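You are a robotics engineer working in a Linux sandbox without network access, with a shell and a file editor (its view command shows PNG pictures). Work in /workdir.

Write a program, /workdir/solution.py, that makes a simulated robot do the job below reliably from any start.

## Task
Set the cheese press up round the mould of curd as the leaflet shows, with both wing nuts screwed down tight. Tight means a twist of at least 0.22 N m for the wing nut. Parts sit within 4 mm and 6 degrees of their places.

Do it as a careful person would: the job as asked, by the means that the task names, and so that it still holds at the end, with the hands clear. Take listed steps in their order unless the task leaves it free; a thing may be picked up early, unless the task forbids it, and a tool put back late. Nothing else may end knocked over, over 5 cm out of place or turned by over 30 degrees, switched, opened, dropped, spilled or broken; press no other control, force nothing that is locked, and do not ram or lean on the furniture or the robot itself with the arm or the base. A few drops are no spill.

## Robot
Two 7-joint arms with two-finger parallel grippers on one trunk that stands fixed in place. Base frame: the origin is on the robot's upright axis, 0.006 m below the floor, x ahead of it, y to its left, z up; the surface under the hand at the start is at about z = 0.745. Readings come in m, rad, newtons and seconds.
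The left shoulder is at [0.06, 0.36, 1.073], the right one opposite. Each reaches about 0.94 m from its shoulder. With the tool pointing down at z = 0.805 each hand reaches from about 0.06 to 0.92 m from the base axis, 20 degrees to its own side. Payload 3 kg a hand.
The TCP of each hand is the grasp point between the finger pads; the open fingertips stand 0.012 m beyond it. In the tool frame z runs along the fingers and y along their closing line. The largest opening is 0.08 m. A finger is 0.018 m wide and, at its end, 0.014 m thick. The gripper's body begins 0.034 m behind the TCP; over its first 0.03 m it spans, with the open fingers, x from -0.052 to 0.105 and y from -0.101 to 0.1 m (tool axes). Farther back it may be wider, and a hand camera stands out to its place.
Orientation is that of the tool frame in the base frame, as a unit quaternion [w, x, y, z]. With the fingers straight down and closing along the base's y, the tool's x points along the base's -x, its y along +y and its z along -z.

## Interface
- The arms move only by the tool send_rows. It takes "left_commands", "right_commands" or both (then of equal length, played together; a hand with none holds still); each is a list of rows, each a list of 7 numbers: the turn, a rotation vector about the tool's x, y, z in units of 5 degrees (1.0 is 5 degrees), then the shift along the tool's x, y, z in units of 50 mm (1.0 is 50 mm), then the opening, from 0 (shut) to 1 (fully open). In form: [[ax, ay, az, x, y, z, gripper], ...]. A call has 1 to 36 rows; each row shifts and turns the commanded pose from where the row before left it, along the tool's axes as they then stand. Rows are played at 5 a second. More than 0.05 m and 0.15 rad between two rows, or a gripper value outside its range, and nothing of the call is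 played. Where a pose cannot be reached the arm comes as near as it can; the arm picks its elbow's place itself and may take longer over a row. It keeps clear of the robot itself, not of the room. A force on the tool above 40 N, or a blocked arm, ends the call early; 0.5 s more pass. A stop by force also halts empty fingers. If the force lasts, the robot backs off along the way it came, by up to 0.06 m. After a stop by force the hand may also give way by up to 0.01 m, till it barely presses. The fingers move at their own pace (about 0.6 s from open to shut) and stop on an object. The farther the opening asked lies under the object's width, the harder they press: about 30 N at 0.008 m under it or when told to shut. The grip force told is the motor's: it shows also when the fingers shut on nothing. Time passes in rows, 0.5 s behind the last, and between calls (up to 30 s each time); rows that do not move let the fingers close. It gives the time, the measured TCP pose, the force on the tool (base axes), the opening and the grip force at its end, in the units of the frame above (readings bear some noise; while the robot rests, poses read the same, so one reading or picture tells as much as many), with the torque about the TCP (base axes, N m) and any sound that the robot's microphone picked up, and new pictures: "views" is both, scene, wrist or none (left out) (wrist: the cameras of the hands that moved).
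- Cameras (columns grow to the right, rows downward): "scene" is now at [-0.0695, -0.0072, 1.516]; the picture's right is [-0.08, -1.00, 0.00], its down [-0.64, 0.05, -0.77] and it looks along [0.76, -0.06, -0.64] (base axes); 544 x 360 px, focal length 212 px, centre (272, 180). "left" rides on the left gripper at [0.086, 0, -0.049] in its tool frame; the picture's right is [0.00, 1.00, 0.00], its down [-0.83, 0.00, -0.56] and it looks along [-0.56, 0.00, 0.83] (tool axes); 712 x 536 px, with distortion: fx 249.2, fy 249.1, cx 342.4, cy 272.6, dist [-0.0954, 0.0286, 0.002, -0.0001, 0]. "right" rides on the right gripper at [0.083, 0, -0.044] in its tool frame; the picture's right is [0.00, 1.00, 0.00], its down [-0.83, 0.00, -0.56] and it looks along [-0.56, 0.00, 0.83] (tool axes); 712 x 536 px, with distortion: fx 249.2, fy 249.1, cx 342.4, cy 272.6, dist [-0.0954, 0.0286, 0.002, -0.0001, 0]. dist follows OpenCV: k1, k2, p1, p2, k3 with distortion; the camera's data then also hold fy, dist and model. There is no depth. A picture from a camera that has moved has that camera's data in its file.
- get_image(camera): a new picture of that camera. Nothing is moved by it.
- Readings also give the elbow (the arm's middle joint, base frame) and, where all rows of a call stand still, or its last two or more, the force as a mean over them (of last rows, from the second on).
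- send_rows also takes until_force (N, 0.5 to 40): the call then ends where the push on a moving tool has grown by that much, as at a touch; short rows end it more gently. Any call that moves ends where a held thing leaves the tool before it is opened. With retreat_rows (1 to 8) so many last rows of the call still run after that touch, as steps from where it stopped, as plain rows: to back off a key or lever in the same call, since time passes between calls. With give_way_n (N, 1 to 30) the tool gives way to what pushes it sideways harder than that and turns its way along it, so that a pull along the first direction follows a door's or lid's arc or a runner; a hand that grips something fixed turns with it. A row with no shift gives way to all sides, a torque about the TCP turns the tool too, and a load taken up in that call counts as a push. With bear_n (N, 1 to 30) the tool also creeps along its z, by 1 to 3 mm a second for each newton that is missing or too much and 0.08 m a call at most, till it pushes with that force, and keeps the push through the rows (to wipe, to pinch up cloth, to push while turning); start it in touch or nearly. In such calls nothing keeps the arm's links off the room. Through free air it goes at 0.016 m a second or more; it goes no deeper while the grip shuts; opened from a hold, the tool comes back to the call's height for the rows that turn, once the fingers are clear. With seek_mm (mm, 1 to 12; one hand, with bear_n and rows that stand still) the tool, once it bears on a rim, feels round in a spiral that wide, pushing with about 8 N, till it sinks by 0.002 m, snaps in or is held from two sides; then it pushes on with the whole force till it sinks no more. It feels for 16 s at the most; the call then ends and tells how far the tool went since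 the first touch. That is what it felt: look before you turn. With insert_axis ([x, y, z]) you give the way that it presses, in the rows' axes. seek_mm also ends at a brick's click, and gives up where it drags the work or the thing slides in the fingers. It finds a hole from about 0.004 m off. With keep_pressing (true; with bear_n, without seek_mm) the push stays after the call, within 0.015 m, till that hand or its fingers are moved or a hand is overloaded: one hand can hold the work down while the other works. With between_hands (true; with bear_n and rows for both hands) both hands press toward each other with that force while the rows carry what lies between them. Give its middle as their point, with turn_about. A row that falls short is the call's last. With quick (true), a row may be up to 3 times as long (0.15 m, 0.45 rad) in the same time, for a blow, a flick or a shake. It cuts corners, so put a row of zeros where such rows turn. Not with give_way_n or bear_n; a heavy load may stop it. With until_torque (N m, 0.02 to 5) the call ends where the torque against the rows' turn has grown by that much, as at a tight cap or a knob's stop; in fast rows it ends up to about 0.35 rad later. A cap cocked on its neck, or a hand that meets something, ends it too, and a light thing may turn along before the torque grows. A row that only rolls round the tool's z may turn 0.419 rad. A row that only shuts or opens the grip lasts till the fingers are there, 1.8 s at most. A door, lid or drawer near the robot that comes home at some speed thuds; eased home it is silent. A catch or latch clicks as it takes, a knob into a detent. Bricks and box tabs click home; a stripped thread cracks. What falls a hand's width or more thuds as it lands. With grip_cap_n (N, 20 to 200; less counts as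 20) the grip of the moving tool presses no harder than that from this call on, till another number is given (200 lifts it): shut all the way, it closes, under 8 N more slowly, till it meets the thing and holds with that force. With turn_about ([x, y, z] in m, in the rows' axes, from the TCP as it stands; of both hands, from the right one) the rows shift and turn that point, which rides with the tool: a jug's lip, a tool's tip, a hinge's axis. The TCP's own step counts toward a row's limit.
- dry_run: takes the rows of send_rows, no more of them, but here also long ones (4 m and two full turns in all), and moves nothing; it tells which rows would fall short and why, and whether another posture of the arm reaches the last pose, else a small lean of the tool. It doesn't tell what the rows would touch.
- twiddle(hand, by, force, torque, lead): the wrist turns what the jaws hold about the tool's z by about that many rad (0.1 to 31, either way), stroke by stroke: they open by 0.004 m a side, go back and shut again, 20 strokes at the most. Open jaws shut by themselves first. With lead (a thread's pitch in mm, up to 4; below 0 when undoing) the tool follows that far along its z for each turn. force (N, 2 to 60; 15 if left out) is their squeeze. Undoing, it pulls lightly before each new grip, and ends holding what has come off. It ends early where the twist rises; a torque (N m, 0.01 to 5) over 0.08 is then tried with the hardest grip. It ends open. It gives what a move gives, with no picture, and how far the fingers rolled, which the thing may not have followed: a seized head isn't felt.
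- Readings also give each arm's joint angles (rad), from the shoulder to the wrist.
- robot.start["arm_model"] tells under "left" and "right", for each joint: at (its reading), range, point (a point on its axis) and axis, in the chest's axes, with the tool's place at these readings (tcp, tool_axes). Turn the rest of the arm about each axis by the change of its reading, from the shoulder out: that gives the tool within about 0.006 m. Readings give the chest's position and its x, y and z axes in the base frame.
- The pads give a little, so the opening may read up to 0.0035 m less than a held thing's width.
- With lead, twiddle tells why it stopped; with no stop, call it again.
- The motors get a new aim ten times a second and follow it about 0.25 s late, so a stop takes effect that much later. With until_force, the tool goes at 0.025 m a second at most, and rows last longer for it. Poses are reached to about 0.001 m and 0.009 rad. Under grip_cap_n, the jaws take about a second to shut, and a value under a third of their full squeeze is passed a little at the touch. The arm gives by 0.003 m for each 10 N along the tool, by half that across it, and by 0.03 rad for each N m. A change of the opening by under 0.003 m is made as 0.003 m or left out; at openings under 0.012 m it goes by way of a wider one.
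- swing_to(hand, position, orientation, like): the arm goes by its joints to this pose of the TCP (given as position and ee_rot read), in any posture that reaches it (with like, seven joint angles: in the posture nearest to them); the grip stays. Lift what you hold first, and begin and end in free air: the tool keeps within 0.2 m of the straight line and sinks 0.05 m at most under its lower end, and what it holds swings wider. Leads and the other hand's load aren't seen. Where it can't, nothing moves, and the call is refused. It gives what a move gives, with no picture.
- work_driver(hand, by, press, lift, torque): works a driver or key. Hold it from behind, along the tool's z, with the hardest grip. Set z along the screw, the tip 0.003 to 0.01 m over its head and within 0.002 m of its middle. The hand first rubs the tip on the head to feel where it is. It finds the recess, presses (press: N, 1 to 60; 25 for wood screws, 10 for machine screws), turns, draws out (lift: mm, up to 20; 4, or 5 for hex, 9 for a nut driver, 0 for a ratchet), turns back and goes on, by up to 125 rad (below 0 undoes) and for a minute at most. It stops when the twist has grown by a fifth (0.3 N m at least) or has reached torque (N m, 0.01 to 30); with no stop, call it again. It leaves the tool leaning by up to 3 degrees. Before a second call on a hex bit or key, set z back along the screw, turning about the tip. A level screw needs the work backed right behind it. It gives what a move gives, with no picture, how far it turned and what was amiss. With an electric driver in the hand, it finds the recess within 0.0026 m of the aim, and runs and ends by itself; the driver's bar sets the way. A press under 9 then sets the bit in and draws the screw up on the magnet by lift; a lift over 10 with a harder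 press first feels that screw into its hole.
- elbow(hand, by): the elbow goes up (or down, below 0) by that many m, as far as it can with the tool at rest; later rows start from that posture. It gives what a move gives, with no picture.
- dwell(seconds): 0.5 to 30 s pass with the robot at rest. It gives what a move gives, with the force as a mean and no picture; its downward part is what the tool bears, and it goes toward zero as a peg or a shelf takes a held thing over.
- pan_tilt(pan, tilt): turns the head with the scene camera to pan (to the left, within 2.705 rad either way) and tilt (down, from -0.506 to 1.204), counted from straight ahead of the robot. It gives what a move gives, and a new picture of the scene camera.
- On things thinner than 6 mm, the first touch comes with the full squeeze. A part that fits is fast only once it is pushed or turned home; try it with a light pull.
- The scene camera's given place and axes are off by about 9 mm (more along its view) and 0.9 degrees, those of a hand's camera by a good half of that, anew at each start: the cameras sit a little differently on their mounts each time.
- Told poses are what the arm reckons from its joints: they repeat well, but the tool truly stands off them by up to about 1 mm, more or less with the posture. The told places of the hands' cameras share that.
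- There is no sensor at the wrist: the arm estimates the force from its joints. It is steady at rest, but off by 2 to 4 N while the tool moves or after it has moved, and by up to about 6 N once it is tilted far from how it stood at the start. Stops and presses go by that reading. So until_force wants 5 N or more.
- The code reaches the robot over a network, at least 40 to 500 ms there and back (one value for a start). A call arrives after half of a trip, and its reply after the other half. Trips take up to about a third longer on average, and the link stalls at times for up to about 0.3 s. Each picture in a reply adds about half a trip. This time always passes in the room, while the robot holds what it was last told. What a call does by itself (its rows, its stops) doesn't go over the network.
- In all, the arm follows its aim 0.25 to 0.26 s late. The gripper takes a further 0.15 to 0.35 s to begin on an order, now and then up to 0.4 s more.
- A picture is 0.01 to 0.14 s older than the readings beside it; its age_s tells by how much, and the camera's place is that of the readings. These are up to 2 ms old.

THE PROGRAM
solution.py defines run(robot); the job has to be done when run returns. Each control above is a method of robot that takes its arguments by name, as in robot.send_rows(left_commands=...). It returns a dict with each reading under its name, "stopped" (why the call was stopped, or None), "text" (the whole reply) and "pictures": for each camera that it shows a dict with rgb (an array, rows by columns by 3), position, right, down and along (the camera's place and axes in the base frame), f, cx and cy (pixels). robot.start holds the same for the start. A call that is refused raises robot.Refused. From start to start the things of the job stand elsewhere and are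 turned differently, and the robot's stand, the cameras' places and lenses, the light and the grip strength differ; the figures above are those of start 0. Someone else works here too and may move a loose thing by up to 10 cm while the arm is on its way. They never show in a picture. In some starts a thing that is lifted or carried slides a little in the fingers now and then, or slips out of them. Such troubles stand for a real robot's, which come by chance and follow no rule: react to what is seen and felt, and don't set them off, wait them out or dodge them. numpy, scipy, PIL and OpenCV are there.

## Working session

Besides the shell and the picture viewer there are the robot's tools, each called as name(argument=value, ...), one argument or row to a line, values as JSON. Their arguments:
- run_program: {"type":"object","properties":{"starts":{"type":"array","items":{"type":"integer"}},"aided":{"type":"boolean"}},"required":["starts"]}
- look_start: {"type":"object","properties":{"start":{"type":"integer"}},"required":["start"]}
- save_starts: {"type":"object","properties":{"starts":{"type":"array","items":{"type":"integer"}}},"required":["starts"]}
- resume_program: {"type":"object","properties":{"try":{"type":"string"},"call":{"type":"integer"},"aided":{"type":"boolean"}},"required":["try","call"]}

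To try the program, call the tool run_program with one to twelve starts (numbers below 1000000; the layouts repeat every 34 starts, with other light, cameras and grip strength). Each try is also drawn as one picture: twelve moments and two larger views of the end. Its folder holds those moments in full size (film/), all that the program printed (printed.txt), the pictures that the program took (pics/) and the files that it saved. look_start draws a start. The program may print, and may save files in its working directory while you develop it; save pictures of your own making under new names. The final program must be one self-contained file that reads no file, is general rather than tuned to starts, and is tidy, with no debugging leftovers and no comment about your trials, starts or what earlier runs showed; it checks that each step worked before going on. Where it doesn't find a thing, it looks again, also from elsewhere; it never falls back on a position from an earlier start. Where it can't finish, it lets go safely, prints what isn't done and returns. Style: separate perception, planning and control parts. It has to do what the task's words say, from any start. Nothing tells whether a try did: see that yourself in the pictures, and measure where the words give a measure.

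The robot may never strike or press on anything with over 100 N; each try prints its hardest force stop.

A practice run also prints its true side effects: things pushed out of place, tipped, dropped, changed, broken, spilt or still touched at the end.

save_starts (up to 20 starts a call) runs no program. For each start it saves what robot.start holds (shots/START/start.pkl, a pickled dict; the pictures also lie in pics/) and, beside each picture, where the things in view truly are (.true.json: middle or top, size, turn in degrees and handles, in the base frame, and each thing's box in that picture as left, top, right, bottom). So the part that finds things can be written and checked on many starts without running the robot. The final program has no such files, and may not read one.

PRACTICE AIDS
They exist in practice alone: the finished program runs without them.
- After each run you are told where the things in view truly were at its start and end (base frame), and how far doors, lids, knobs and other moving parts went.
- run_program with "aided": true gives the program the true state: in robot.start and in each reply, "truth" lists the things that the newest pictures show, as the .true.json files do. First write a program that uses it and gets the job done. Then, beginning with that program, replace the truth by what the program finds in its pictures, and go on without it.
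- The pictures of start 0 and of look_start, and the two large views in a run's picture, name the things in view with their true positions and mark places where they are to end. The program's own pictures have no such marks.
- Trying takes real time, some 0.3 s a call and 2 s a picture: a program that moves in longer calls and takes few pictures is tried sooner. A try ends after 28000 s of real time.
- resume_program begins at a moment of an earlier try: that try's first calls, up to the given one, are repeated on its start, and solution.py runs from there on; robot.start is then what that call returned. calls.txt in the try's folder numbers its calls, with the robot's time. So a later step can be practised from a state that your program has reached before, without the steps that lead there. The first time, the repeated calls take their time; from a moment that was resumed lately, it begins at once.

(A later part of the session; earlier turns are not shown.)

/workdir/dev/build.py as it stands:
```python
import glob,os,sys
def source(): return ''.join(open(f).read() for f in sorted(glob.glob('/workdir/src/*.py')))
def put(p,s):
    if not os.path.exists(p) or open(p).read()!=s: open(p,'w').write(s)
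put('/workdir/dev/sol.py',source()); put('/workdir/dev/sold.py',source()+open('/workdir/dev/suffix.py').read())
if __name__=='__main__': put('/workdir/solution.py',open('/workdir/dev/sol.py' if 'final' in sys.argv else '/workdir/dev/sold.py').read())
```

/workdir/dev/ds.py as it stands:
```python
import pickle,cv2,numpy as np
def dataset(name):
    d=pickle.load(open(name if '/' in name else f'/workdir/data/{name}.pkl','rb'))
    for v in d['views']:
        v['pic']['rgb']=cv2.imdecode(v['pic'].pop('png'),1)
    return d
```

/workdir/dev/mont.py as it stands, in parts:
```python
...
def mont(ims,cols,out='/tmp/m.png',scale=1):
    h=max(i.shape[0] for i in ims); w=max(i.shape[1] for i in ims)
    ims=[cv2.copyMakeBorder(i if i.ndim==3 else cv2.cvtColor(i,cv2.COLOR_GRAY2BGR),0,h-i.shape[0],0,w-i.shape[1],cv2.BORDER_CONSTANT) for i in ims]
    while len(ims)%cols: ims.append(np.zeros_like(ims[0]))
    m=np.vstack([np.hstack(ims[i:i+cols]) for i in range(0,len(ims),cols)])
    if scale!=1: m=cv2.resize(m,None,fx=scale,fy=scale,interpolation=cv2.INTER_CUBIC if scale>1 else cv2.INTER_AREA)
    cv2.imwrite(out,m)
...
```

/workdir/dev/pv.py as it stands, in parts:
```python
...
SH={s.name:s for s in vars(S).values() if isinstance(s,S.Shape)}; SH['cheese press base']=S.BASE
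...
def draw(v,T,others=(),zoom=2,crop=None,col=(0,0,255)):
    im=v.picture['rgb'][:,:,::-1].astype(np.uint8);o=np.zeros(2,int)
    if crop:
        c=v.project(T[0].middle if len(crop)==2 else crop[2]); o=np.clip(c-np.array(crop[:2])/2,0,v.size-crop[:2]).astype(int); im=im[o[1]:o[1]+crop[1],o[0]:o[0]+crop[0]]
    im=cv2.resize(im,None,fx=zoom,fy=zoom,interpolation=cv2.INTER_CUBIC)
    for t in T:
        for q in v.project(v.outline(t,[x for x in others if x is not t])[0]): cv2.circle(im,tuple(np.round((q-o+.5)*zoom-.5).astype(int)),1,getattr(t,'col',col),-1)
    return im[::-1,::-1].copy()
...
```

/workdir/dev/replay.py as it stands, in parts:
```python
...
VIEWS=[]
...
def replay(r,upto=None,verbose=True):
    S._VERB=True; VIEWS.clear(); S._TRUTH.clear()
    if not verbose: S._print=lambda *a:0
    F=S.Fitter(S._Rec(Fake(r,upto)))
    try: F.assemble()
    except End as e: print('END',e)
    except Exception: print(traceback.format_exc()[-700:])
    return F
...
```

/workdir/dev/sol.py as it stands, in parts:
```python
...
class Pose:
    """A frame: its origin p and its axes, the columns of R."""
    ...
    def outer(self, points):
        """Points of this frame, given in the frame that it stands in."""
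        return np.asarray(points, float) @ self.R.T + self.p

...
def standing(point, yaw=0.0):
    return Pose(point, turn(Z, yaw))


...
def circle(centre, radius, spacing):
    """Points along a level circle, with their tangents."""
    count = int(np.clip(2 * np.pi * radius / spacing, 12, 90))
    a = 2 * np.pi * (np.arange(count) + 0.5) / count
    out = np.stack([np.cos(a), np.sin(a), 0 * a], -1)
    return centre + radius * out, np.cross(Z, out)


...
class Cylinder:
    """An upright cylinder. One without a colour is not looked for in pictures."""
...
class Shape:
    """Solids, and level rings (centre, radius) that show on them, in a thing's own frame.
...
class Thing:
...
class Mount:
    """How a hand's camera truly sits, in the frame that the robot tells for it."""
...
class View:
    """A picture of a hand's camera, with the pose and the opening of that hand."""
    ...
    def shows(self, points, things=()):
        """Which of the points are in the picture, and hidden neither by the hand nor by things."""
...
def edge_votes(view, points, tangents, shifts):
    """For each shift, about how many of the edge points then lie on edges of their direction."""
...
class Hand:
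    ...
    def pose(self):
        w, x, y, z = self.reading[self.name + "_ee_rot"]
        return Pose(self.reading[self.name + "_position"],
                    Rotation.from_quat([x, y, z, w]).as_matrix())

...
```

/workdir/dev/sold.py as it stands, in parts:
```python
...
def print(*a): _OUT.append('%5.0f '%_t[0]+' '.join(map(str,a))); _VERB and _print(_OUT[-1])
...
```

```bash
cd /workdir && ls runs runs/012_start1 && cat runs/012_start1/log.txt && cat dev/pv.py dev/mont.py dev/plantest.py
```

```text
runs:
003_start0
004_start0
005_start0
006_start1
007_start0
008_start1
009_start0
009_start1
009_start10
009_start11
009_start2
009_start3
009_start4
009_start5
009_start6
009_start7
009_start8
009_start9
010_start5
011_start1
012_start1

runs/012_start1:
calls.txt
film
film.png
log.pkl
log.txt
pics
printed.txt
solution.py
   51 == install whey tray 0 call 32
   51  take L (0, -0.06) lean 0 cost 0.0 twist -60
   61   measure whey tray [13] (0.8 -0.1 0.0) 0.3° ev 0.98  TRUEERR (0.9 0.9 0.9) yaw 0.0 tilt 0
   63   measure whey tray [14] (-1.5 0.9 0.0) 0.1° ev 0.85  TRUEERR (-0.6 1.7 0.9) yaw 0.0 tilt 0
   69   shut 0.0041 37.0
   77   hold [15, 16] (0.8 -0.2 0.3) [-0.  0.  0.] ev 0.72>0.87  TRUEERR (0.4 1.2 0.5) yaw 0.0 tilt 0
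   77   measure press base [16, 15] (-1.6 5.1 2.7) 0.1° ev 0.79  TRUEERR (-1.8 5.8 3.6) yaw 0.6 tilt 0
   82   touch (0.6 -0.3 5.9) [-1.2, 0.4, -1.6]
   84   measure whey tray [17] (0.6 -1.0 0.0) -0.0° ev 0.79  TRUEERR (0.7 0.7 4.6) yaw 0.0 tilt 3
   84 == install cheese mould 0 call 56
   84  take L (0, -0.0435) lean 0 cost 0.1 twist -90
   92   measure cheese mould [18] (0.2 -0.7 0.0) 0.0° ev 0.64  TRUEERR (0.6 0.9 0.9) yaw 0.0 tilt 0
   93   measure cheese mould [19] (-0.0 0.4 0.0) -0.1° ev 0.90  TRUEERR (0.5 1.2 0.9) yaw 0.0 tilt 0
   99   shut 0.0036 36.8
  110   hold [20, 21] (-1.1 -0.3 -0.4) [0. 0. 0.] ev 0.62>0.96  TRUEERR (0.5 1.5 0.2) yaw 0.0 tilt 1
  110   measure whey tray [21, 20] (0.7 0.1 0.2) -0.0° ev 0.86  TRUEERR (1.4 0.8 4.8) yaw 0.0 tilt 3
  116   touch (0.0 -0.2 6.9) [-0.7, 0.3, -3.4]
  119   measure cheese mould [22] (-0.8 -2.9 0.0) -0.0° ev 0.74  TRUEERR (1.0 -0.3 3.8) yaw 0.0 tilt 3
  119 == install follower disc 0 call 81
  119  take L (0.0, 0.0) lean 0 cost 0.4 twist -30
  127   measure follower disc [23] (0.2 0.7 0.0) -0.1° ev 0.97  TRUEERR (0.0 1.0 0.9) yaw 0.0 tilt 0
  128   measure follower disc [24] (-0.7 0.3 0.0) -0.1° ev 0.94  TRUEERR (-0.7 1.3 0.9) yaw 0.0 tilt 0
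  134   shut 0.0211 37.0
  147   hold [25, 26] (0.2 -0.4 -0.4) [-0.  0.  0.] ev 0.74>0.73  TRUEERR (0.1 0.7 -0.2) yaw 0.0 tilt 0
  147   measure cheese mould [26, 25] (-1.1 -0.6 1.6) -0.0° ev 0.77  TRUEERR (-0.1 -0.8 5.4) yaw 0.0 tilt 3
  153   touch (1.2 0.2 4.3) [-0.3, 1.9, 1.0]
  155   measure follower disc [27] (-3.1 1.3 0.0) -0.0° ev 0.90  TRUEERR (-2.5 2.1 5.4) yaw 0.0 tilt 3
  155 == install pusher block 0 call 105
  155  take L (0.0, 0.0) lean 0 cost 0.2 twist -45
  163   measure pusher block [28] (-0.0 0.3 0.0) -0.0° ev 1.05  TRUEERR (0.2 0.6 0.9) yaw 0.0 tilt 0
  164   measure pusher block [29] (-0.7 0.2 0.0) -0.0° ev 0.93  TRUEERR (-0.5 0.8 0.9) yaw 0.0 tilt 0
  170   shut 0.0399 37.3
  182   hold [30, 31] (-0.9 -0.3 -0.1) [ 0. -0.  0.] ev 0.64>0.76  TRUEERR (0.2 0.5 -0.0) yaw 0.0 tilt 0
  182   measure follower disc [31, 30] (2.5 -1.7 -3.6) -0.0° ev 0.96  TRUEERR (-0.0 0.5 1.8) yaw 0.0 tilt 3
  188   touch (0.4 -0.2 8.8) [-1.4, -0.4, 0.1]
  191   measure pusher block [32] (0.2 -2.5 0.0) -0.0° ev 0.69  TRUEERR (0.3 -0.3 -0.2) yaw 0.0 tilt 3
  191 == install pressure bar 0 call 130
  191  slide L (20.0 120.0 0.0) turn 0 True lean 26
  196   shut 0.0 28.6
  202   measure pressure bar [33] (-0.4 0.6 0.0) 0.1° ev 0.99  TRUEERR (-0.6 3.1 0.9) yaw 0.4 tilt 0
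  204   measure pressure bar [34] (0.1 1.3 0.0) -0.2° ev 0.87  TRUEERR (-0.5 4.4 0.9) yaw 0.2 tilt 0
  208   touch (0.9 0.6 8.1) [-0.7, 0.2, -0.1]
  213 nstall(step)
    ~~~~~~~~~~~~^^^^^^
  File "solution.py", line 1628, in f
    r=o(*a,**k)
  File "solution.py", line 1538, in install
    hand = self.take(thing, self.bring_within_reach(thing, seat))
                            ~~~~~~~~~~~~~~~~~~~~~~~^^^^^^^^^^^^^
  File "solution.py", line 1435, in bring_within_reach
    self.slide(thing, drag)
    ~~~~~~~~~~^^^^^^^^^^^^^
  File "solution.py", line 1628, in f
    r=o(*a,**k)
  File "solution.py", line 1459, in slide
    bar.pose = self.measure(bar, [hand.look()], self.scene.others(bar), 0.014, ON_ITS_SUPPORT)
               ~~~~~~~~~~~~^^^^^^^^^^^^^^^^^^^^^^^^^^^^^^^^^^^^^^^^^^^^^^^^^^^^^^^^^^^^^^^^^^^
  File "solution.py", line 1628, in f
    r=o(*a,**k)
  File "solution.py", line 1397, in measure
    raise Setback(f"the {thing.shape.name} is not where it was expected")
<run_path>.Setback: the pressure bar is not where it was expected

import build, sol as S, numpy as np, pickle, time, sys, cv2
from ds import dataset; from cam import qmat; from mont import mont
np.set_printoptions(precision=2,suppress=True,linewidth=200)
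SH={s.name:s for s in vars(S).values() if isinstance(s,S.Shape)}; SH['cheese press base']=S.BASE
def things(T): return [S.Thing(SH[t['name']],S.standing([*t['centre'][:2],t['foot_top_z'][0]],t['yaw'])) for t in T if t['name'] in SH]
def load(s,cal=True):
    d=dataset(f'a{s}'); M={h:S.Mount(S.Pose()) for h in ('left','right')}; V=[]
    for v in d['views'][1:]:
        h=v['cam'];st=v['state']; x=S.View(v['pic'],M[h],S.Pose(st[h+'_position'],qmat(st[h+'_ee_rot'])),.08); x.tag=v['tag'];x.h=h;V.append(x)
    if cal:
        E=pickle.load(open('cal.pkl','rb'))
        for h in M: M[h].error=S.Pose(*E[s,h])
    return V,M,things(d['truth'])
def draw(v,T,others=(),zoom=2,crop=None,col=(0,0,255)):
    im=v.picture['rgb'][:,:,::-1].astype(np.uint8);o=np.zeros(2,int)
    if crop:
        c=v.project(T[0].middle if len(crop)==2 else crop[2]); o=np.clip(c-np.array(crop[:2])/2,0,v.size-crop[:2]).astype(int); im=im[o[1]:o[1]+crop[1],o[0]:o[0]+crop[0]]
    im=cv2.resize(im,None,fx=zoom,fy=zoom,interpolation=cv2.INTER_CUBIC)
    for t in T:
        for q in v.project(v.outline(t,[x for x in others if x is not t])[0]): cv2.circle(im,tuple(np.round((q-o+.5)*zoom-.5).astype(int)),1,getattr(t,'col',col),-1)
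    return im[::-1,::-1].copy()
if __name__=='__main__':
    O=pickle.load(open('mounts.pkl','rb'));E={}
    for s in range(12):
        V,M,T=load(s,False)
        for h in M:
            t0=time.time();q=S.calibrate([v for v in V if v.h==h and v.tag=='survey']);e=M[h].error;o=O[s,h];E[s,h]=(e.p,e.R)
            print(s,h[0],'%.2f'%q,(e.p-o[3:])*1000,np.degrees(S.rotvec(e.R)-o[:3]),'%.1fs'%(time.time()-t0),end=' | ' if h=='left' else '\n')
    pickle.dump(E,open('cal.pkl','wb'))
import sys,cv2,numpy as np
def mont(ims,cols,out='/tmp/m.png',scale=1):
    h=max(i.shape[0] for i in ims); w=max(i.shape[1] for i in ims)
    ims=[cv2.copyMakeBorder(i if i.ndim==3 else cv2.cvtColor(i,cv2.COLOR_GRAY2BGR),0,h-i.shape[0],0,w-i.shape[1],cv2.BORDER_CONSTANT) for i in ims]
    while len(ims)%cols: ims.append(np.zeros_like(ims[0]))
    m=np.vstack([np.hstack(ims[i:i+cols]) for i in range(0,len(ims),cols)])
    if scale!=1: m=cv2.resize(m,None,fx=scale,fy=scale,interpolation=cv2.INTER_CUBIC if scale>1 else cv2.INTER_AREA)
    cv2.imwrite(out,m)
if __name__=='__main__':
    out=sys.argv[1]; cols=int(sys.argv[2]); sc=float(sys.argv[3])
    ims=[]
    for f in sys.argv[4:]:
        im=cv2.imread(f)
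        if im.shape[0]==536: im=im[::-1,::-1].copy()[70:]
        cv2.putText(im,f.split('/')[-1],(3,14),0,0.5,(0,255,255),1); ims.append(im)
    mont(ims,cols,out,sc)
import build, sol as S, numpy as np, tools_truth as tt, time, sys, cv2
SH={s.name:s for s in vars(S).values() if isinstance(s,S.Shape)}; SH['cheese press base']=S.BASE
class Scene:
    def __init__(s,n):
        T={}
        for t in tt.truth(n):
            if t['name'] in SH: T[t['name'],round(t['centre'][0],2),round(t['centre'][1],2)]=S.Thing(SH[t['name']],S.standing([*t['centre'][:2],t['foot_top_z'][0]],t['yaw']))
        s.things=list(T.values()); s.base=s.all(S.BASE)[0]; s.table=s.base.pose.p[2]
        s.free_spot=s.all(S.TRAY)[0].pose.p+[0,.1,0]
        s.things=[t for t in s.things if t.shape is not S.LEAFLET]
        far=max(t.skin[:,0].max() for t in s.things if abs(t.pose.p[1]-s.base.pose.p[1])<.33)
        s.things.append(S.Thing(S.LEAFLET,S.standing([far+.03+.096,s.base.pose.p[1],s.table],-90)))
        import pickle; D=pickle.load(open('leaflets.pkl','rb'))
        if n in D: s.things[-1].pose=S.standing([*D[n]['centre'][:2],s.table],D[n]['yaw'])
        s.hull=cv2.convexHull(np.vstack([t.skin[:,:2] for t in s.things]).astype(np.float32))
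    def all(s,sh): return [t for t in s.things if t.shape is sh]
    def others(s,t): return [x for x in s.things if x is not t]
    def on_table(s,t): k=t.skin; b=s.base.pose.p; return k[:,0].min()>b[0]-.13 and abs(k[:,1]-b[1]).max()<.56
    def table_spots(s): return S.lattice(np.arange(.5,.9,.04),S.span(.64,.04),[s.table])
R=S.ROD_X
STEPS=[(S.TRAY,0,.031,.012),(S.MOULD,0,.035,.022),(S.FOLLOWER,0,.085,.03),(S.PUSHER,0,.095,.022),(S.PRESSURE_BAR,0,.155,.091),(S.SPRING,-R,.173,.073),(S.SPRING,R,.173,.073),(S.TOP_BAR,0,.213,.033),(S.WASHER,-R,.229,.017),(S.WASHER,R,.229,.017),(S.NUT,-R,.239,.007),(S.NUT,R,.239,.007),(S.PIN,0,.173,.056)]
L=[S.Limb(1,np.array([.06,.36,1.073])),S.Limb(-1,np.array([.06,-.36,1.073]))]
for n in map(int,sys.argv[1:]):
    sc=Scene(n); P=S.Planner(sc,L); done=[]; o=[];t00=time.time()
    for sh,x,z,e in STEPS:
        c=[t for t in sc.all(sh) if t not in done]
        if not c: o.append('missing');continue
        t=c[0];seat=S.Seat(sc.base.pose@S.Pose((x,0,z)),e);tr=P.transfer(t,seat);msg=''
        while (tr is None or tr.cost>4.5) and len(msg)<60:
            t0=time.time();d=P.drag(t,seat) if sh in S.BARS else None; p0=t.pose
            r=None if d and d.suffices else P.relay(t,seat)
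            if r: t.pose=r.seat.pose; msg+='[relay %s%d c%.1f'%('RL'[r.limb.side>0],r.grasp.lean,r.cost)
            elif d: t.pose=d.poses[-1]@d.poses[0].inverse()@t.pose; msg+='[%s%.1f'%('RL'[d.limb.side>0],P.column_cost(d.limb,d.poses[0],.025,0,t))
            else: msg+='[NODRAG]';break
            msg+=' %d,%d,%d %.0fs]'%(*(100*(t.pose.p-p0.p)[:2]).round(),round(t.pose.yaw-p0.yaw),time.time()-t0);tr=P.transfer(t,seat)
        if tr:
            g=tr.grasp.on(t);hold=g.inverse()@t.pose;c,pl=P.placing(tr.limb,t,hold,seat);H=S.HANDLING[sh];t.pose=t.pose+H.lift*S.Z
            t0=time.time();r=[g] or P.route(tr.limb,g+H.lift*S.Z,pl+(e+.02)*S.Z,H.width,t)
            msg+='%s%d c%.1f '%('RL'[tr.limb.side>0],tr.grasp.lean,tr.cost)+('h%d'%(100*(max((p@hold).p[2] for p in r)-sc.table)) if r else 'NOROUTE')+('(%.0fs)'%(time.time()-t0) if time.time()-t0>2 else '')
        else: msg+='NONE'
        o+=[sh.name.split()[-1][:2]+':'+msg] if ('[' in msg or 'NO' in msg or 'bar' in sh.name or tr.cost>3.2) else [];t.pose=seat.pose;done.append(t)
    print(n,'%.0fs'%(time.time()-t00),' '.join(o),flush=True)
```

View /workdir/start0/pics/000_left.png

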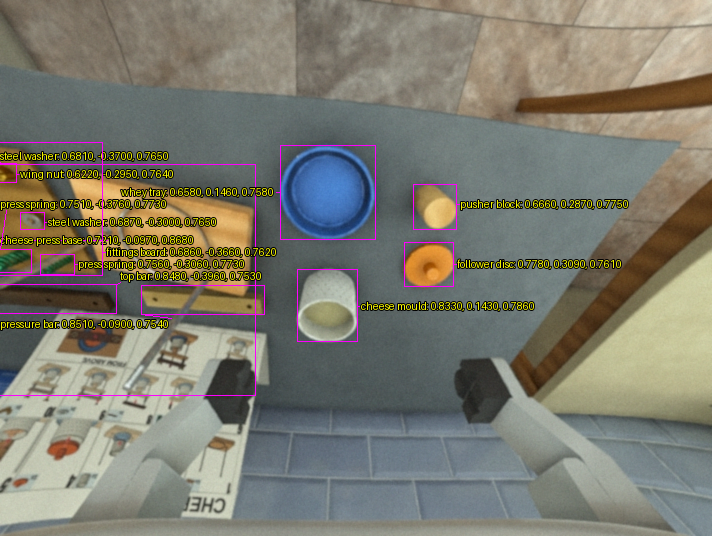

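View /workdir/runs/012_start1/film.png

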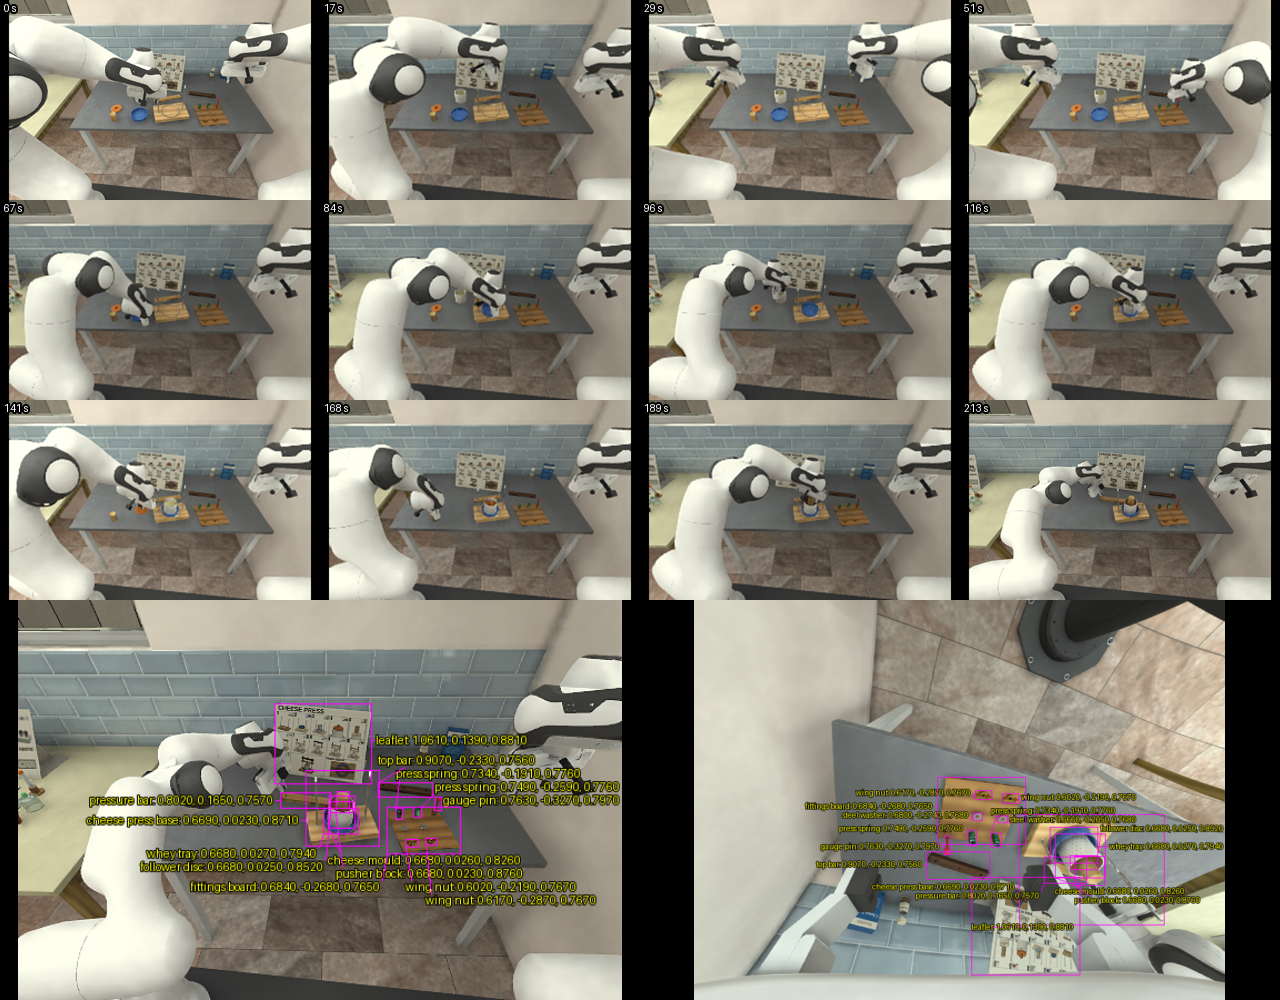

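```bash
cd /workdir && cat runs/012_start1/printed.txt | head -50; sed -n 125,145p runs/012_start1/calls.txt | cut -c1-220; cat dev/lib0.py; cat shots/1/pics/*left*.true.json | head -c 1500
```

```text
125 185.5 s send_rows
126 188.1 s send_rows
127 189.4 s send_rows
128 190.8 s send_rows
129 190.8 s get_image
130 195.8 s send_rows
131 197.2 s send_rows
132 200.6 s send_rows
133 202.3 s send_rows
134 202.6 s get_image
135 203.8 s send_rows
136 203.9 s get_image
137 207.9 s send_rows
138 212.3 s send_rows
139 213.0 s send_rows
140 213.1 s get_image
import numpy as np, cv2, pickle
from scipy.spatial.transform import Rotation as Rot
def qmat(q): return Rot.from_quat([q[1],q[2],q[3],q[0]]).as_matrix()
DOWN=np.array([[-1.,0,0],[0,1,0],[0,0,-1]])
def Rz(a): return Rot.from_rotvec([0,0,a]).as_matrix()
def Ry(a): return Rot.from_rotvec([0,a,0]).as_matrix()
def Rx(a): return Rot.from_rotvec([a,0,0]).as_matrix()
def tool(yaw=0,pitch=0):
    "pitch>0: fingers point forward"
    return Rz(np.radians(yaw))@Ry(-np.radians(pitch))@DOWN
class Bot:
    def __init__(s,robot):
        s.r=robot; s.last=robot.start; s.grip={'left':1.0,'right':1.0}; s.n=0
    def pose(s,h): return np.array(s.last[h+'_position']),qmat(s.last[h+'_ee_rot'])
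    def rows(s,h,p,R,g,step=0.04,rs=0.13):
        p0,R0=s.pose(h); p=np.array(p,float)
        rv=Rot.from_matrix(R0.T@R).as_rotvec()
        n=max(1,int(np.ceil(np.linalg.norm(p-p0)/step)),int(np.ceil(np.linalg.norm(rv)/rs)))
        rows=[];Rc=R0
        for i in range(n):
            d=Rc.T@(p-p0)/n
            rows.append([*(rv/n/np.radians(5)),*(d/0.05),g])
            Rc=Rc@Rot.from_rotvec(rv/n).as_matrix()
        return [[float(x) for x in r] for r in rows]
    def move(s,h,p,R=None,g=None,step=0.04,**kw):
        if R is None: R=s.pose(h)[1]
        if g is not None: s.grip[h]=g
        rows=s.rows(h,p,R,s.grip[h],step)
        for i in range(0,len(rows),36):
            s.last=s.r.send_rows(**{h+'_commands':rows[i:i+36]},**kw)
            if s.last['stopped']: print('STOP',s.last['stopped']); break
        pp,RR=s.pose(h)
        print(h,'to',np.round(p,4),'err mm',np.round((pp-p)*1000,1),'deg',np.round(np.degrees(Rot.from_matrix(R.T@RR).as_rotvec()),2),'F',s.last[h+'_wrist_force'],'w',s.last[h+'_gripper_width'],'t',s.last['time_s'])
        return s.last
    def snap(s,cam,name):
        r=s.r.get_image(camera=cam)
        pickle.dump(r,open(f'{name}.pkl','wb'))
        cv2.imwrite(f'{name}.png',r['pictures'][cam]['rgb'][:,:,::-1])
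        return r
def short(r,h='right'):
    t=[l for l in r['text'].split('\n') if not l.startswith(('left','right','chest','head','time_s'))]
    print('  t',r['time_s'],r[h+'_position'],'F',r[h+'_wrist_force'],'T',r[h+'_ft_torque'],'w',r[h+'_gripper_width'],r[h+'_gripper_force'],t)
def tr(r,*names): print('   TRUE',[(t['name'],t['centre'],t['yaw'],t['tilt'],t['foot_top_z']) for t in r['truth'] if t['name'] in names])
{"time_s": 0.0, "things": [{"name": "cheese press base", "centre": [0.669, 0.023, 0.871], "size": [0.24, 0.15, 0.246], "yaw": -76.0, "tilt": 0, "foot_top_z": [0.748, 0.994], "box": [137, 240, 349, 482]}, {"name": "whey tray", "centre": [0.631, 0.247, 0.76], "size": [0.124, 0.124, 0.024], "yaw": -102.0, "tilt": 0, "foot_top_z": [0.748, 0.772], "box": [368, 240, 456, 318]}, {"name": "cheese mould", "centre": [0.808, 0.27, 0.788], "size": [0.09, 0.09, 0.08], "yaw": -90.0, "tilt": 0, "foot_top_z": [0.748, 0.828], "box": [383, 336, 444, 405]}, {"name": "follower disc", "centre": [0.683, 0.437, 0.764], "size": [0.081, 0.081, 0.032], "yaw": -89.0, "tilt": 0, "foot_top_z": [0.748, 0.78], "box": [491, 284, 542, 324]}, {"name": "pusher block", "centre": [0.577, 0.417, 0.778], "size": [0.04, 0.04, 0.06], "yaw": -91.0, "tilt": 0, "foot_top_z": [0.748, 0.808], "box": [515, 234, 575, 282]}, {"name": "pressure bar", "centre": [0.828, 0.055, 0.757], "size": [0.22, 0.036, 0.018], "yaw": -71.0, "tilt": 0, "foot_top_z": [0.748, 0.766], "box": [240, 340, 352, 382]}, {"name": "gauge pin", "centre": [0.763, -0.327, 0.797], "size": [0.016, 0.016, 0.082], "yaw": -78.0, "tilt": 0, "foot_top_z": [0.756, 0.838], "box": [42, 345, 83, 378]}, {"name": "press spring", "centre": [0.734, -0.191, 0.776], "size": [0.019, 0.019, 0.04], "yaw": -78.0, "tilt": 0, "foot_top_z": [0.756, 0.796],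 "box": [133, 321, 160, 347]}, {"name": "press spring", "centre": [0.749, -0.259, 0.776], "size": [0.019, 0.019, 0.04], "yaw
```

```bash
cd /workdir/dev && cat > /tmp/r1.py <<'E'
from replay import *
F=replay('012_start1',verbose=False)
b=S.Thing(S.BASE,S.standing([.669,.023,.748],-76))
mont([draw(VIEWS[i],[b],(),1) for i in (3,4,15,16)],2)
E
time PYTHONPATH=. python /tmp/r1.py
```

```text
Traceback (most recent call last):
  File "/tmp/r1.py", line 1, in <module>
    from replay import *
  File "/workdir/dev/replay.py", line 2, in <module>
    import build, sold as S, numpy as np, pickle, glob, cv2, sys, traceback
  File "/workdir/dev/sold.py", line 13, in <module>
    import cv2
ModuleNotFoundError: No module named 'cv2'

real	0m0.054s
user	0m0.052s
sys	0m0.000s
```

View /tmp/m.png

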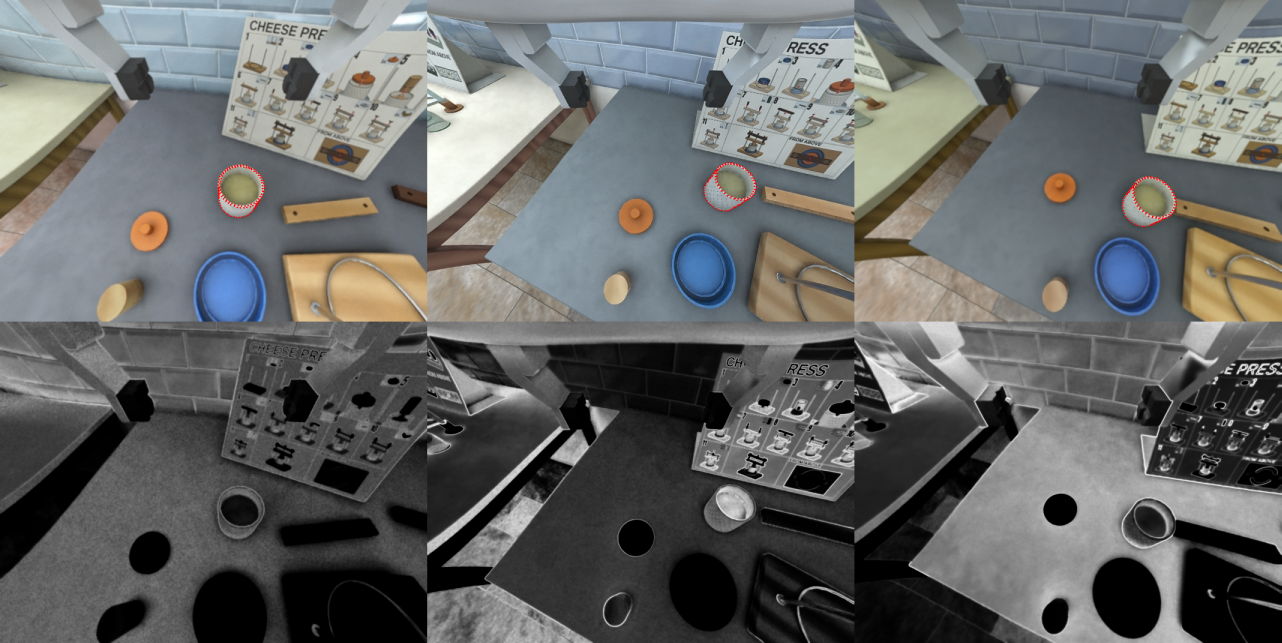

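```bash
cd /workdir/dev && echo $PYTHONPATH; time python - < /tmp/r1.py
```

```text
~~~~~~~~~~~~^^^^^^^^^^^^^
  File "/workdir/dev/sold.py", line 1435, in bring_within_reach
    self.slide(thing, drag)
    ~~~~~~~~~~^^^^^^^^^^^^^
  File "/workdir/dev/sold.py", line 1628, in f
    r=o(*a,**k)
  File "/workdir/dev/sold.py", line 1459, in slide
    bar.pose = self.measure(bar, [hand.look()], self.scene.others(bar), 0.014, ON_ITS_SUPPORT)
               ~~~~~~~~~~~~^^^^^^^^^^^^^^^^^^^^^^^^^^^^^^^^^^^^^^^^^^^^^^^^^^^^^^^^^^^^^^^^^^^
  File "/workdir/dev/sold.py", line 1628, in f
    r=o(*a,**k)
  File "/workdir/dev/sold.py", line 1397, in measure
    raise Setback(f"the {thing.shape.name} is not where it was expected")
sold.Setback: the pressure bar is not where it was expected

real	0m26.540s
user	0m26.639s
sys	0m0.407s
```

View /tmp/m.png

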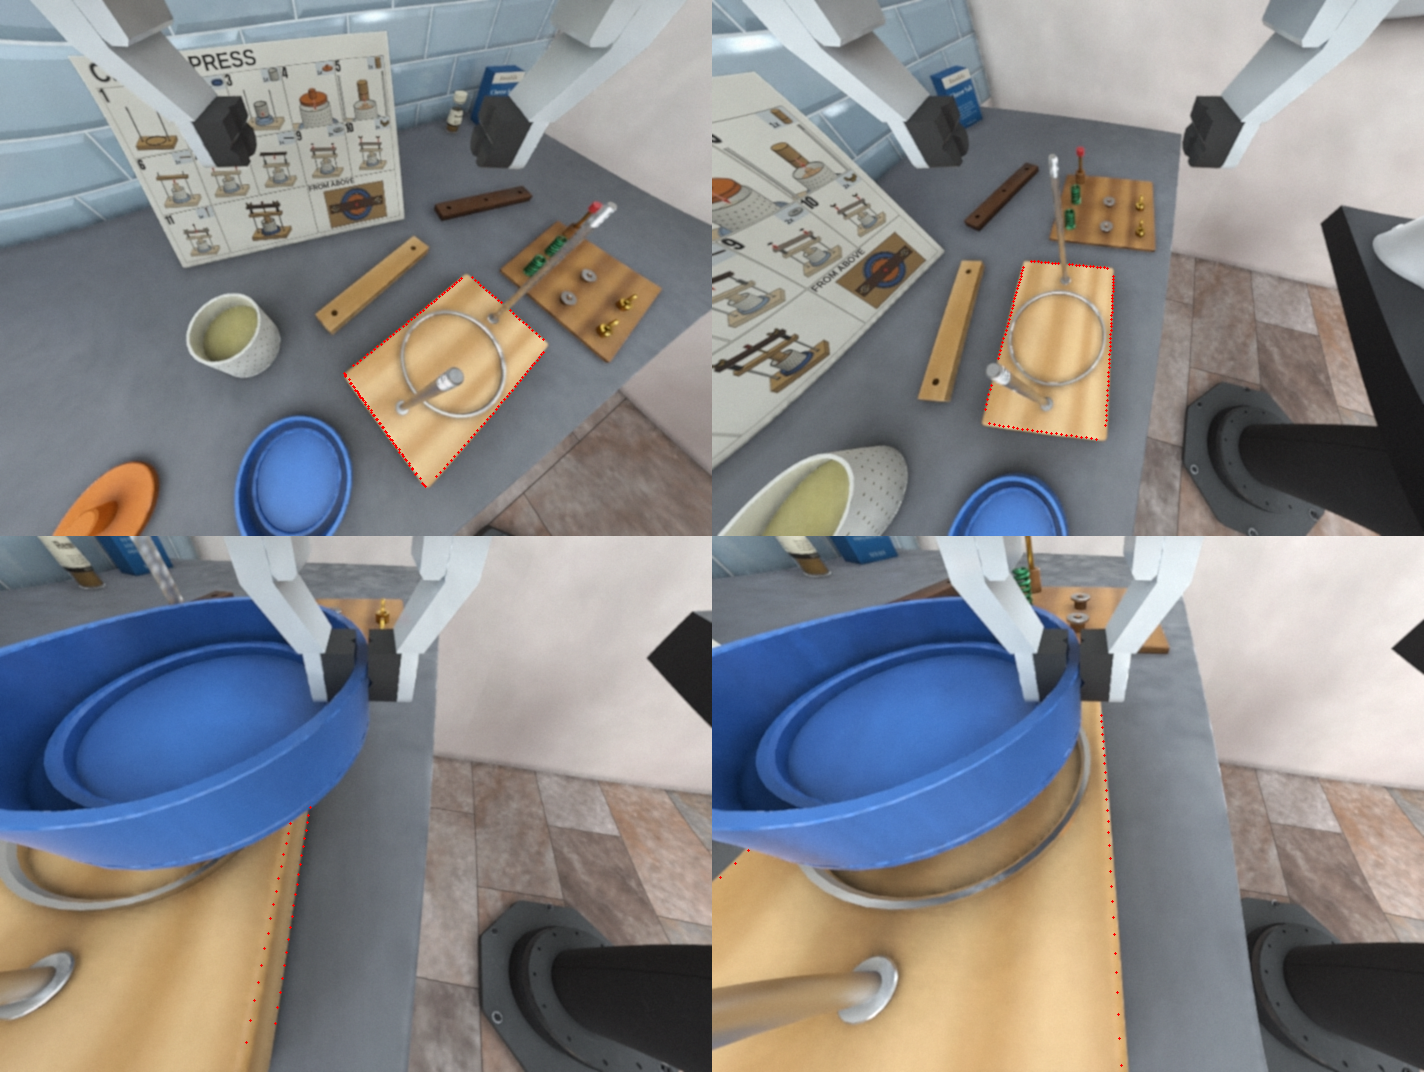

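```bash
cd /workdir/dev && cat > /tmp/r1.py <<'E'
from replay import *
F=replay('012_start1',verbose=False,upto=130)
import pickle
for v in VIEWS: v.load=v.load and (v.load.shape.name,v.load.pose.p,v.load.pose.R)
pickle.dump([(v.picture,v.mount.error.p,v.mount.error.R,v.hand.pose.p,v.hand.pose.R,2*(v.hand.shape.solids[3].frame.p[1]-.0072),v.load) for v in VIEWS],open('/tmp/v12.pkl','wb'))
E
python - < /tmp/r1.py
cat > vload.py <<'E'
from pv import *
def vload(f):
    out=[]
    for pic,p,R,hp,hR,gap,load in pickle.load(open(f,'rb')):
        v=S.View(pic,S.Mount(S.Pose(p,R)),S.Pose(hp,hR),gap); v.load=load and S.Thing(SH[load[0]],S.Pose(*load[1:])); out.append(v)
    return out
E
python - <<'E'
from vload import *
V=vload('/tmp/v12.pkl')
P=S.standing([.669,.023,.748],-76)
def score(c,r,views):
    pts,tg=S.circle(np.array(c),r,.001); pts=P.outer(pts); tg=tg@P.R.T; s=0;n=0
    for v in views:
        m=v.shows(pts,[S.Thing(S.BASE,P)]); 
        if m.any(): s+=S.edge_votes(v,pts[m],tg[m],np.zeros((1,3)))[0]; n+=m.sum()
    return s/max(n,1)
vs=[V[i] for i in (15,16)]
print('r',np.arange(.062,.070,.0005)*1000)
for z in np.arange(.029,.040,.001): print('%.3f'%z,np.array([score((0,0,z),r,vs) for r in np.arange(.062,.070,.0005)]))
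print('r',np.arange(.006,.010,.0005)*1000)
for z in np.arange(.029,.035,.001): print('%.3f'%z,np.array([score((-.088,0,z),r,vs) for r in np.arange(.006,.010,.0005)]))
sh=S.Shape('x',[S.Cylinder(.004,.03,.246,'steel',x=x) for x in (-.088,.088)]+[S.Cylinder(.0075,.030,.031,'steel',x=x) for x in (-.088,.088)],[((0,0,.036),.0645),((0,0,.036),.0675)])
t=S.Thing(sh,P)
mont([draw(V[i],[t],(),2,crop=(400,300,P.outer((-.06,0,.03)))) for i in (15,16,3,4)],2)
E
```

```text
END call 130: asked send_rows
r [62.  62.5 63.  63.5 64.  64.5 65.  65.5 66.  66.5 67.  67.5 68.  68.5 69.  69.5 70. ]
0.029 [0.59 0.61 0.57 0.61 0.65 0.66 0.61 0.53 0.49 0.51 0.5  0.45 0.41 0.38 0.35 0.31 0.28]
0.030 [0.6  0.65 0.64 0.61 0.61 0.61 0.61 0.59 0.54 0.5  0.5  0.48 0.45 0.39 0.34 0.3  0.28]
0.031 [0.59 0.68 0.69 0.62 0.54 0.58 0.62 0.62 0.61 0.54 0.49 0.47 0.44 0.4  0.34 0.29 0.27]
0.032 [0.52 0.62 0.67 0.66 0.59 0.58 0.6  0.61 0.62 0.57 0.51 0.46 0.44 0.42 0.37 0.31 0.27]
0.033 [0.4  0.51 0.62 0.68 0.7  0.63 0.58 0.54 0.55 0.58 0.55 0.52 0.47 0.42 0.39 0.32 0.28]
0.034 [0.37 0.42 0.55 0.67 0.77 0.7  0.55 0.46 0.5  0.57 0.59 0.56 0.54 0.48 0.37 0.29 0.29]
0.035 [0.41 0.4  0.51 0.64 0.71 0.68 0.6  0.5  0.47 0.49 0.57 0.64 0.62 0.51 0.38 0.27 0.27]
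0.036 [0.45 0.45 0.48 0.55 0.6  0.65 0.68 0.59 0.46 0.43 0.53 0.67 0.67 0.49 0.38 0.31 0.26]
0.037 [0.45 0.46 0.45 0.47 0.54 0.64 0.7  0.62 0.47 0.44 0.53 0.63 0.63 0.49 0.38 0.35 0.3 ]
0.038 [0.41 0.43 0.45 0.45 0.53 0.64 0.65 0.59 0.51 0.49 0.54 0.59 0.56 0.49 0.4  0.35 0.34]
0.039 [0.37 0.42 0.47 0.49 0.52 0.57 0.59 0.58 0.54 0.54 0.53 0.54 0.55 0.49 0.43 0.36 0.34]
r [6.  6.5 7.  7.5 8.  8.5 9.  9.5]
0.029 [0.35 0.49 0.51 0.5  0.46 0.42 0.36 0.3 ]
0.030 [0.35 0.42 0.55 0.55 0.52 0.51 0.51 0.4 ]
0.031 [0.35 0.46 0.5  0.52 0.55 0.62 0.56 0.43]
0.032 [0.27 0.45 0.53 0.49 0.5  0.54 0.52 0.46]
0.033 [0.3  0.36 0.4  0.45 0.45 0.4  0.42 0.43]
0.034 [0.35 0.37 0.33 0.29 0.32 0.34 0.34 0.36]
0.035 [0.3  0.31 0.28 0.24 0.22 0.22 0.24 0.26]
```

View /tmp/m.png

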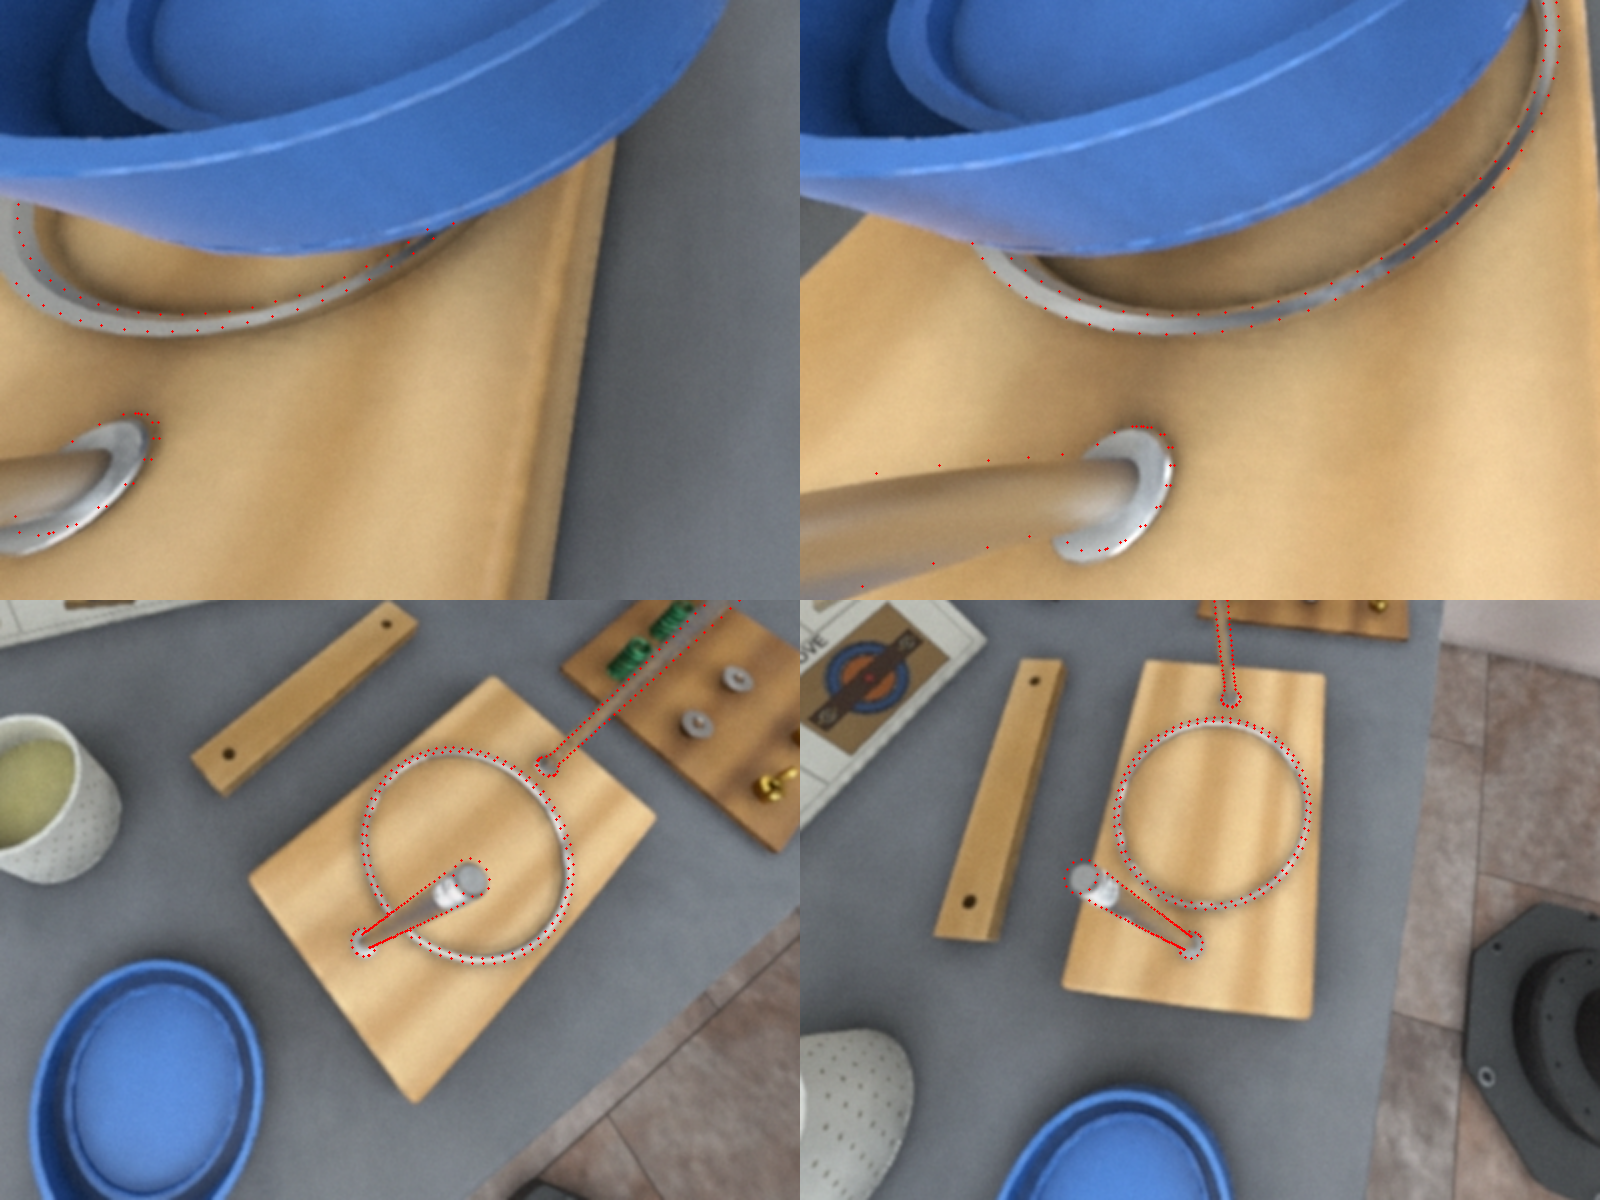

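```bash
cd /workdir/dev && ls ../runs/012_start1/pics | tail -8 && python mont.py /tmp/m.png 3 0.75 $(ls ../runs/012_start1/pics/*.png | tail -3)
```

```text
156_left.json
156_left.png
162_left.json
162_left.png
164_left.json
164_left.png
169_left.json
169_left.png
```

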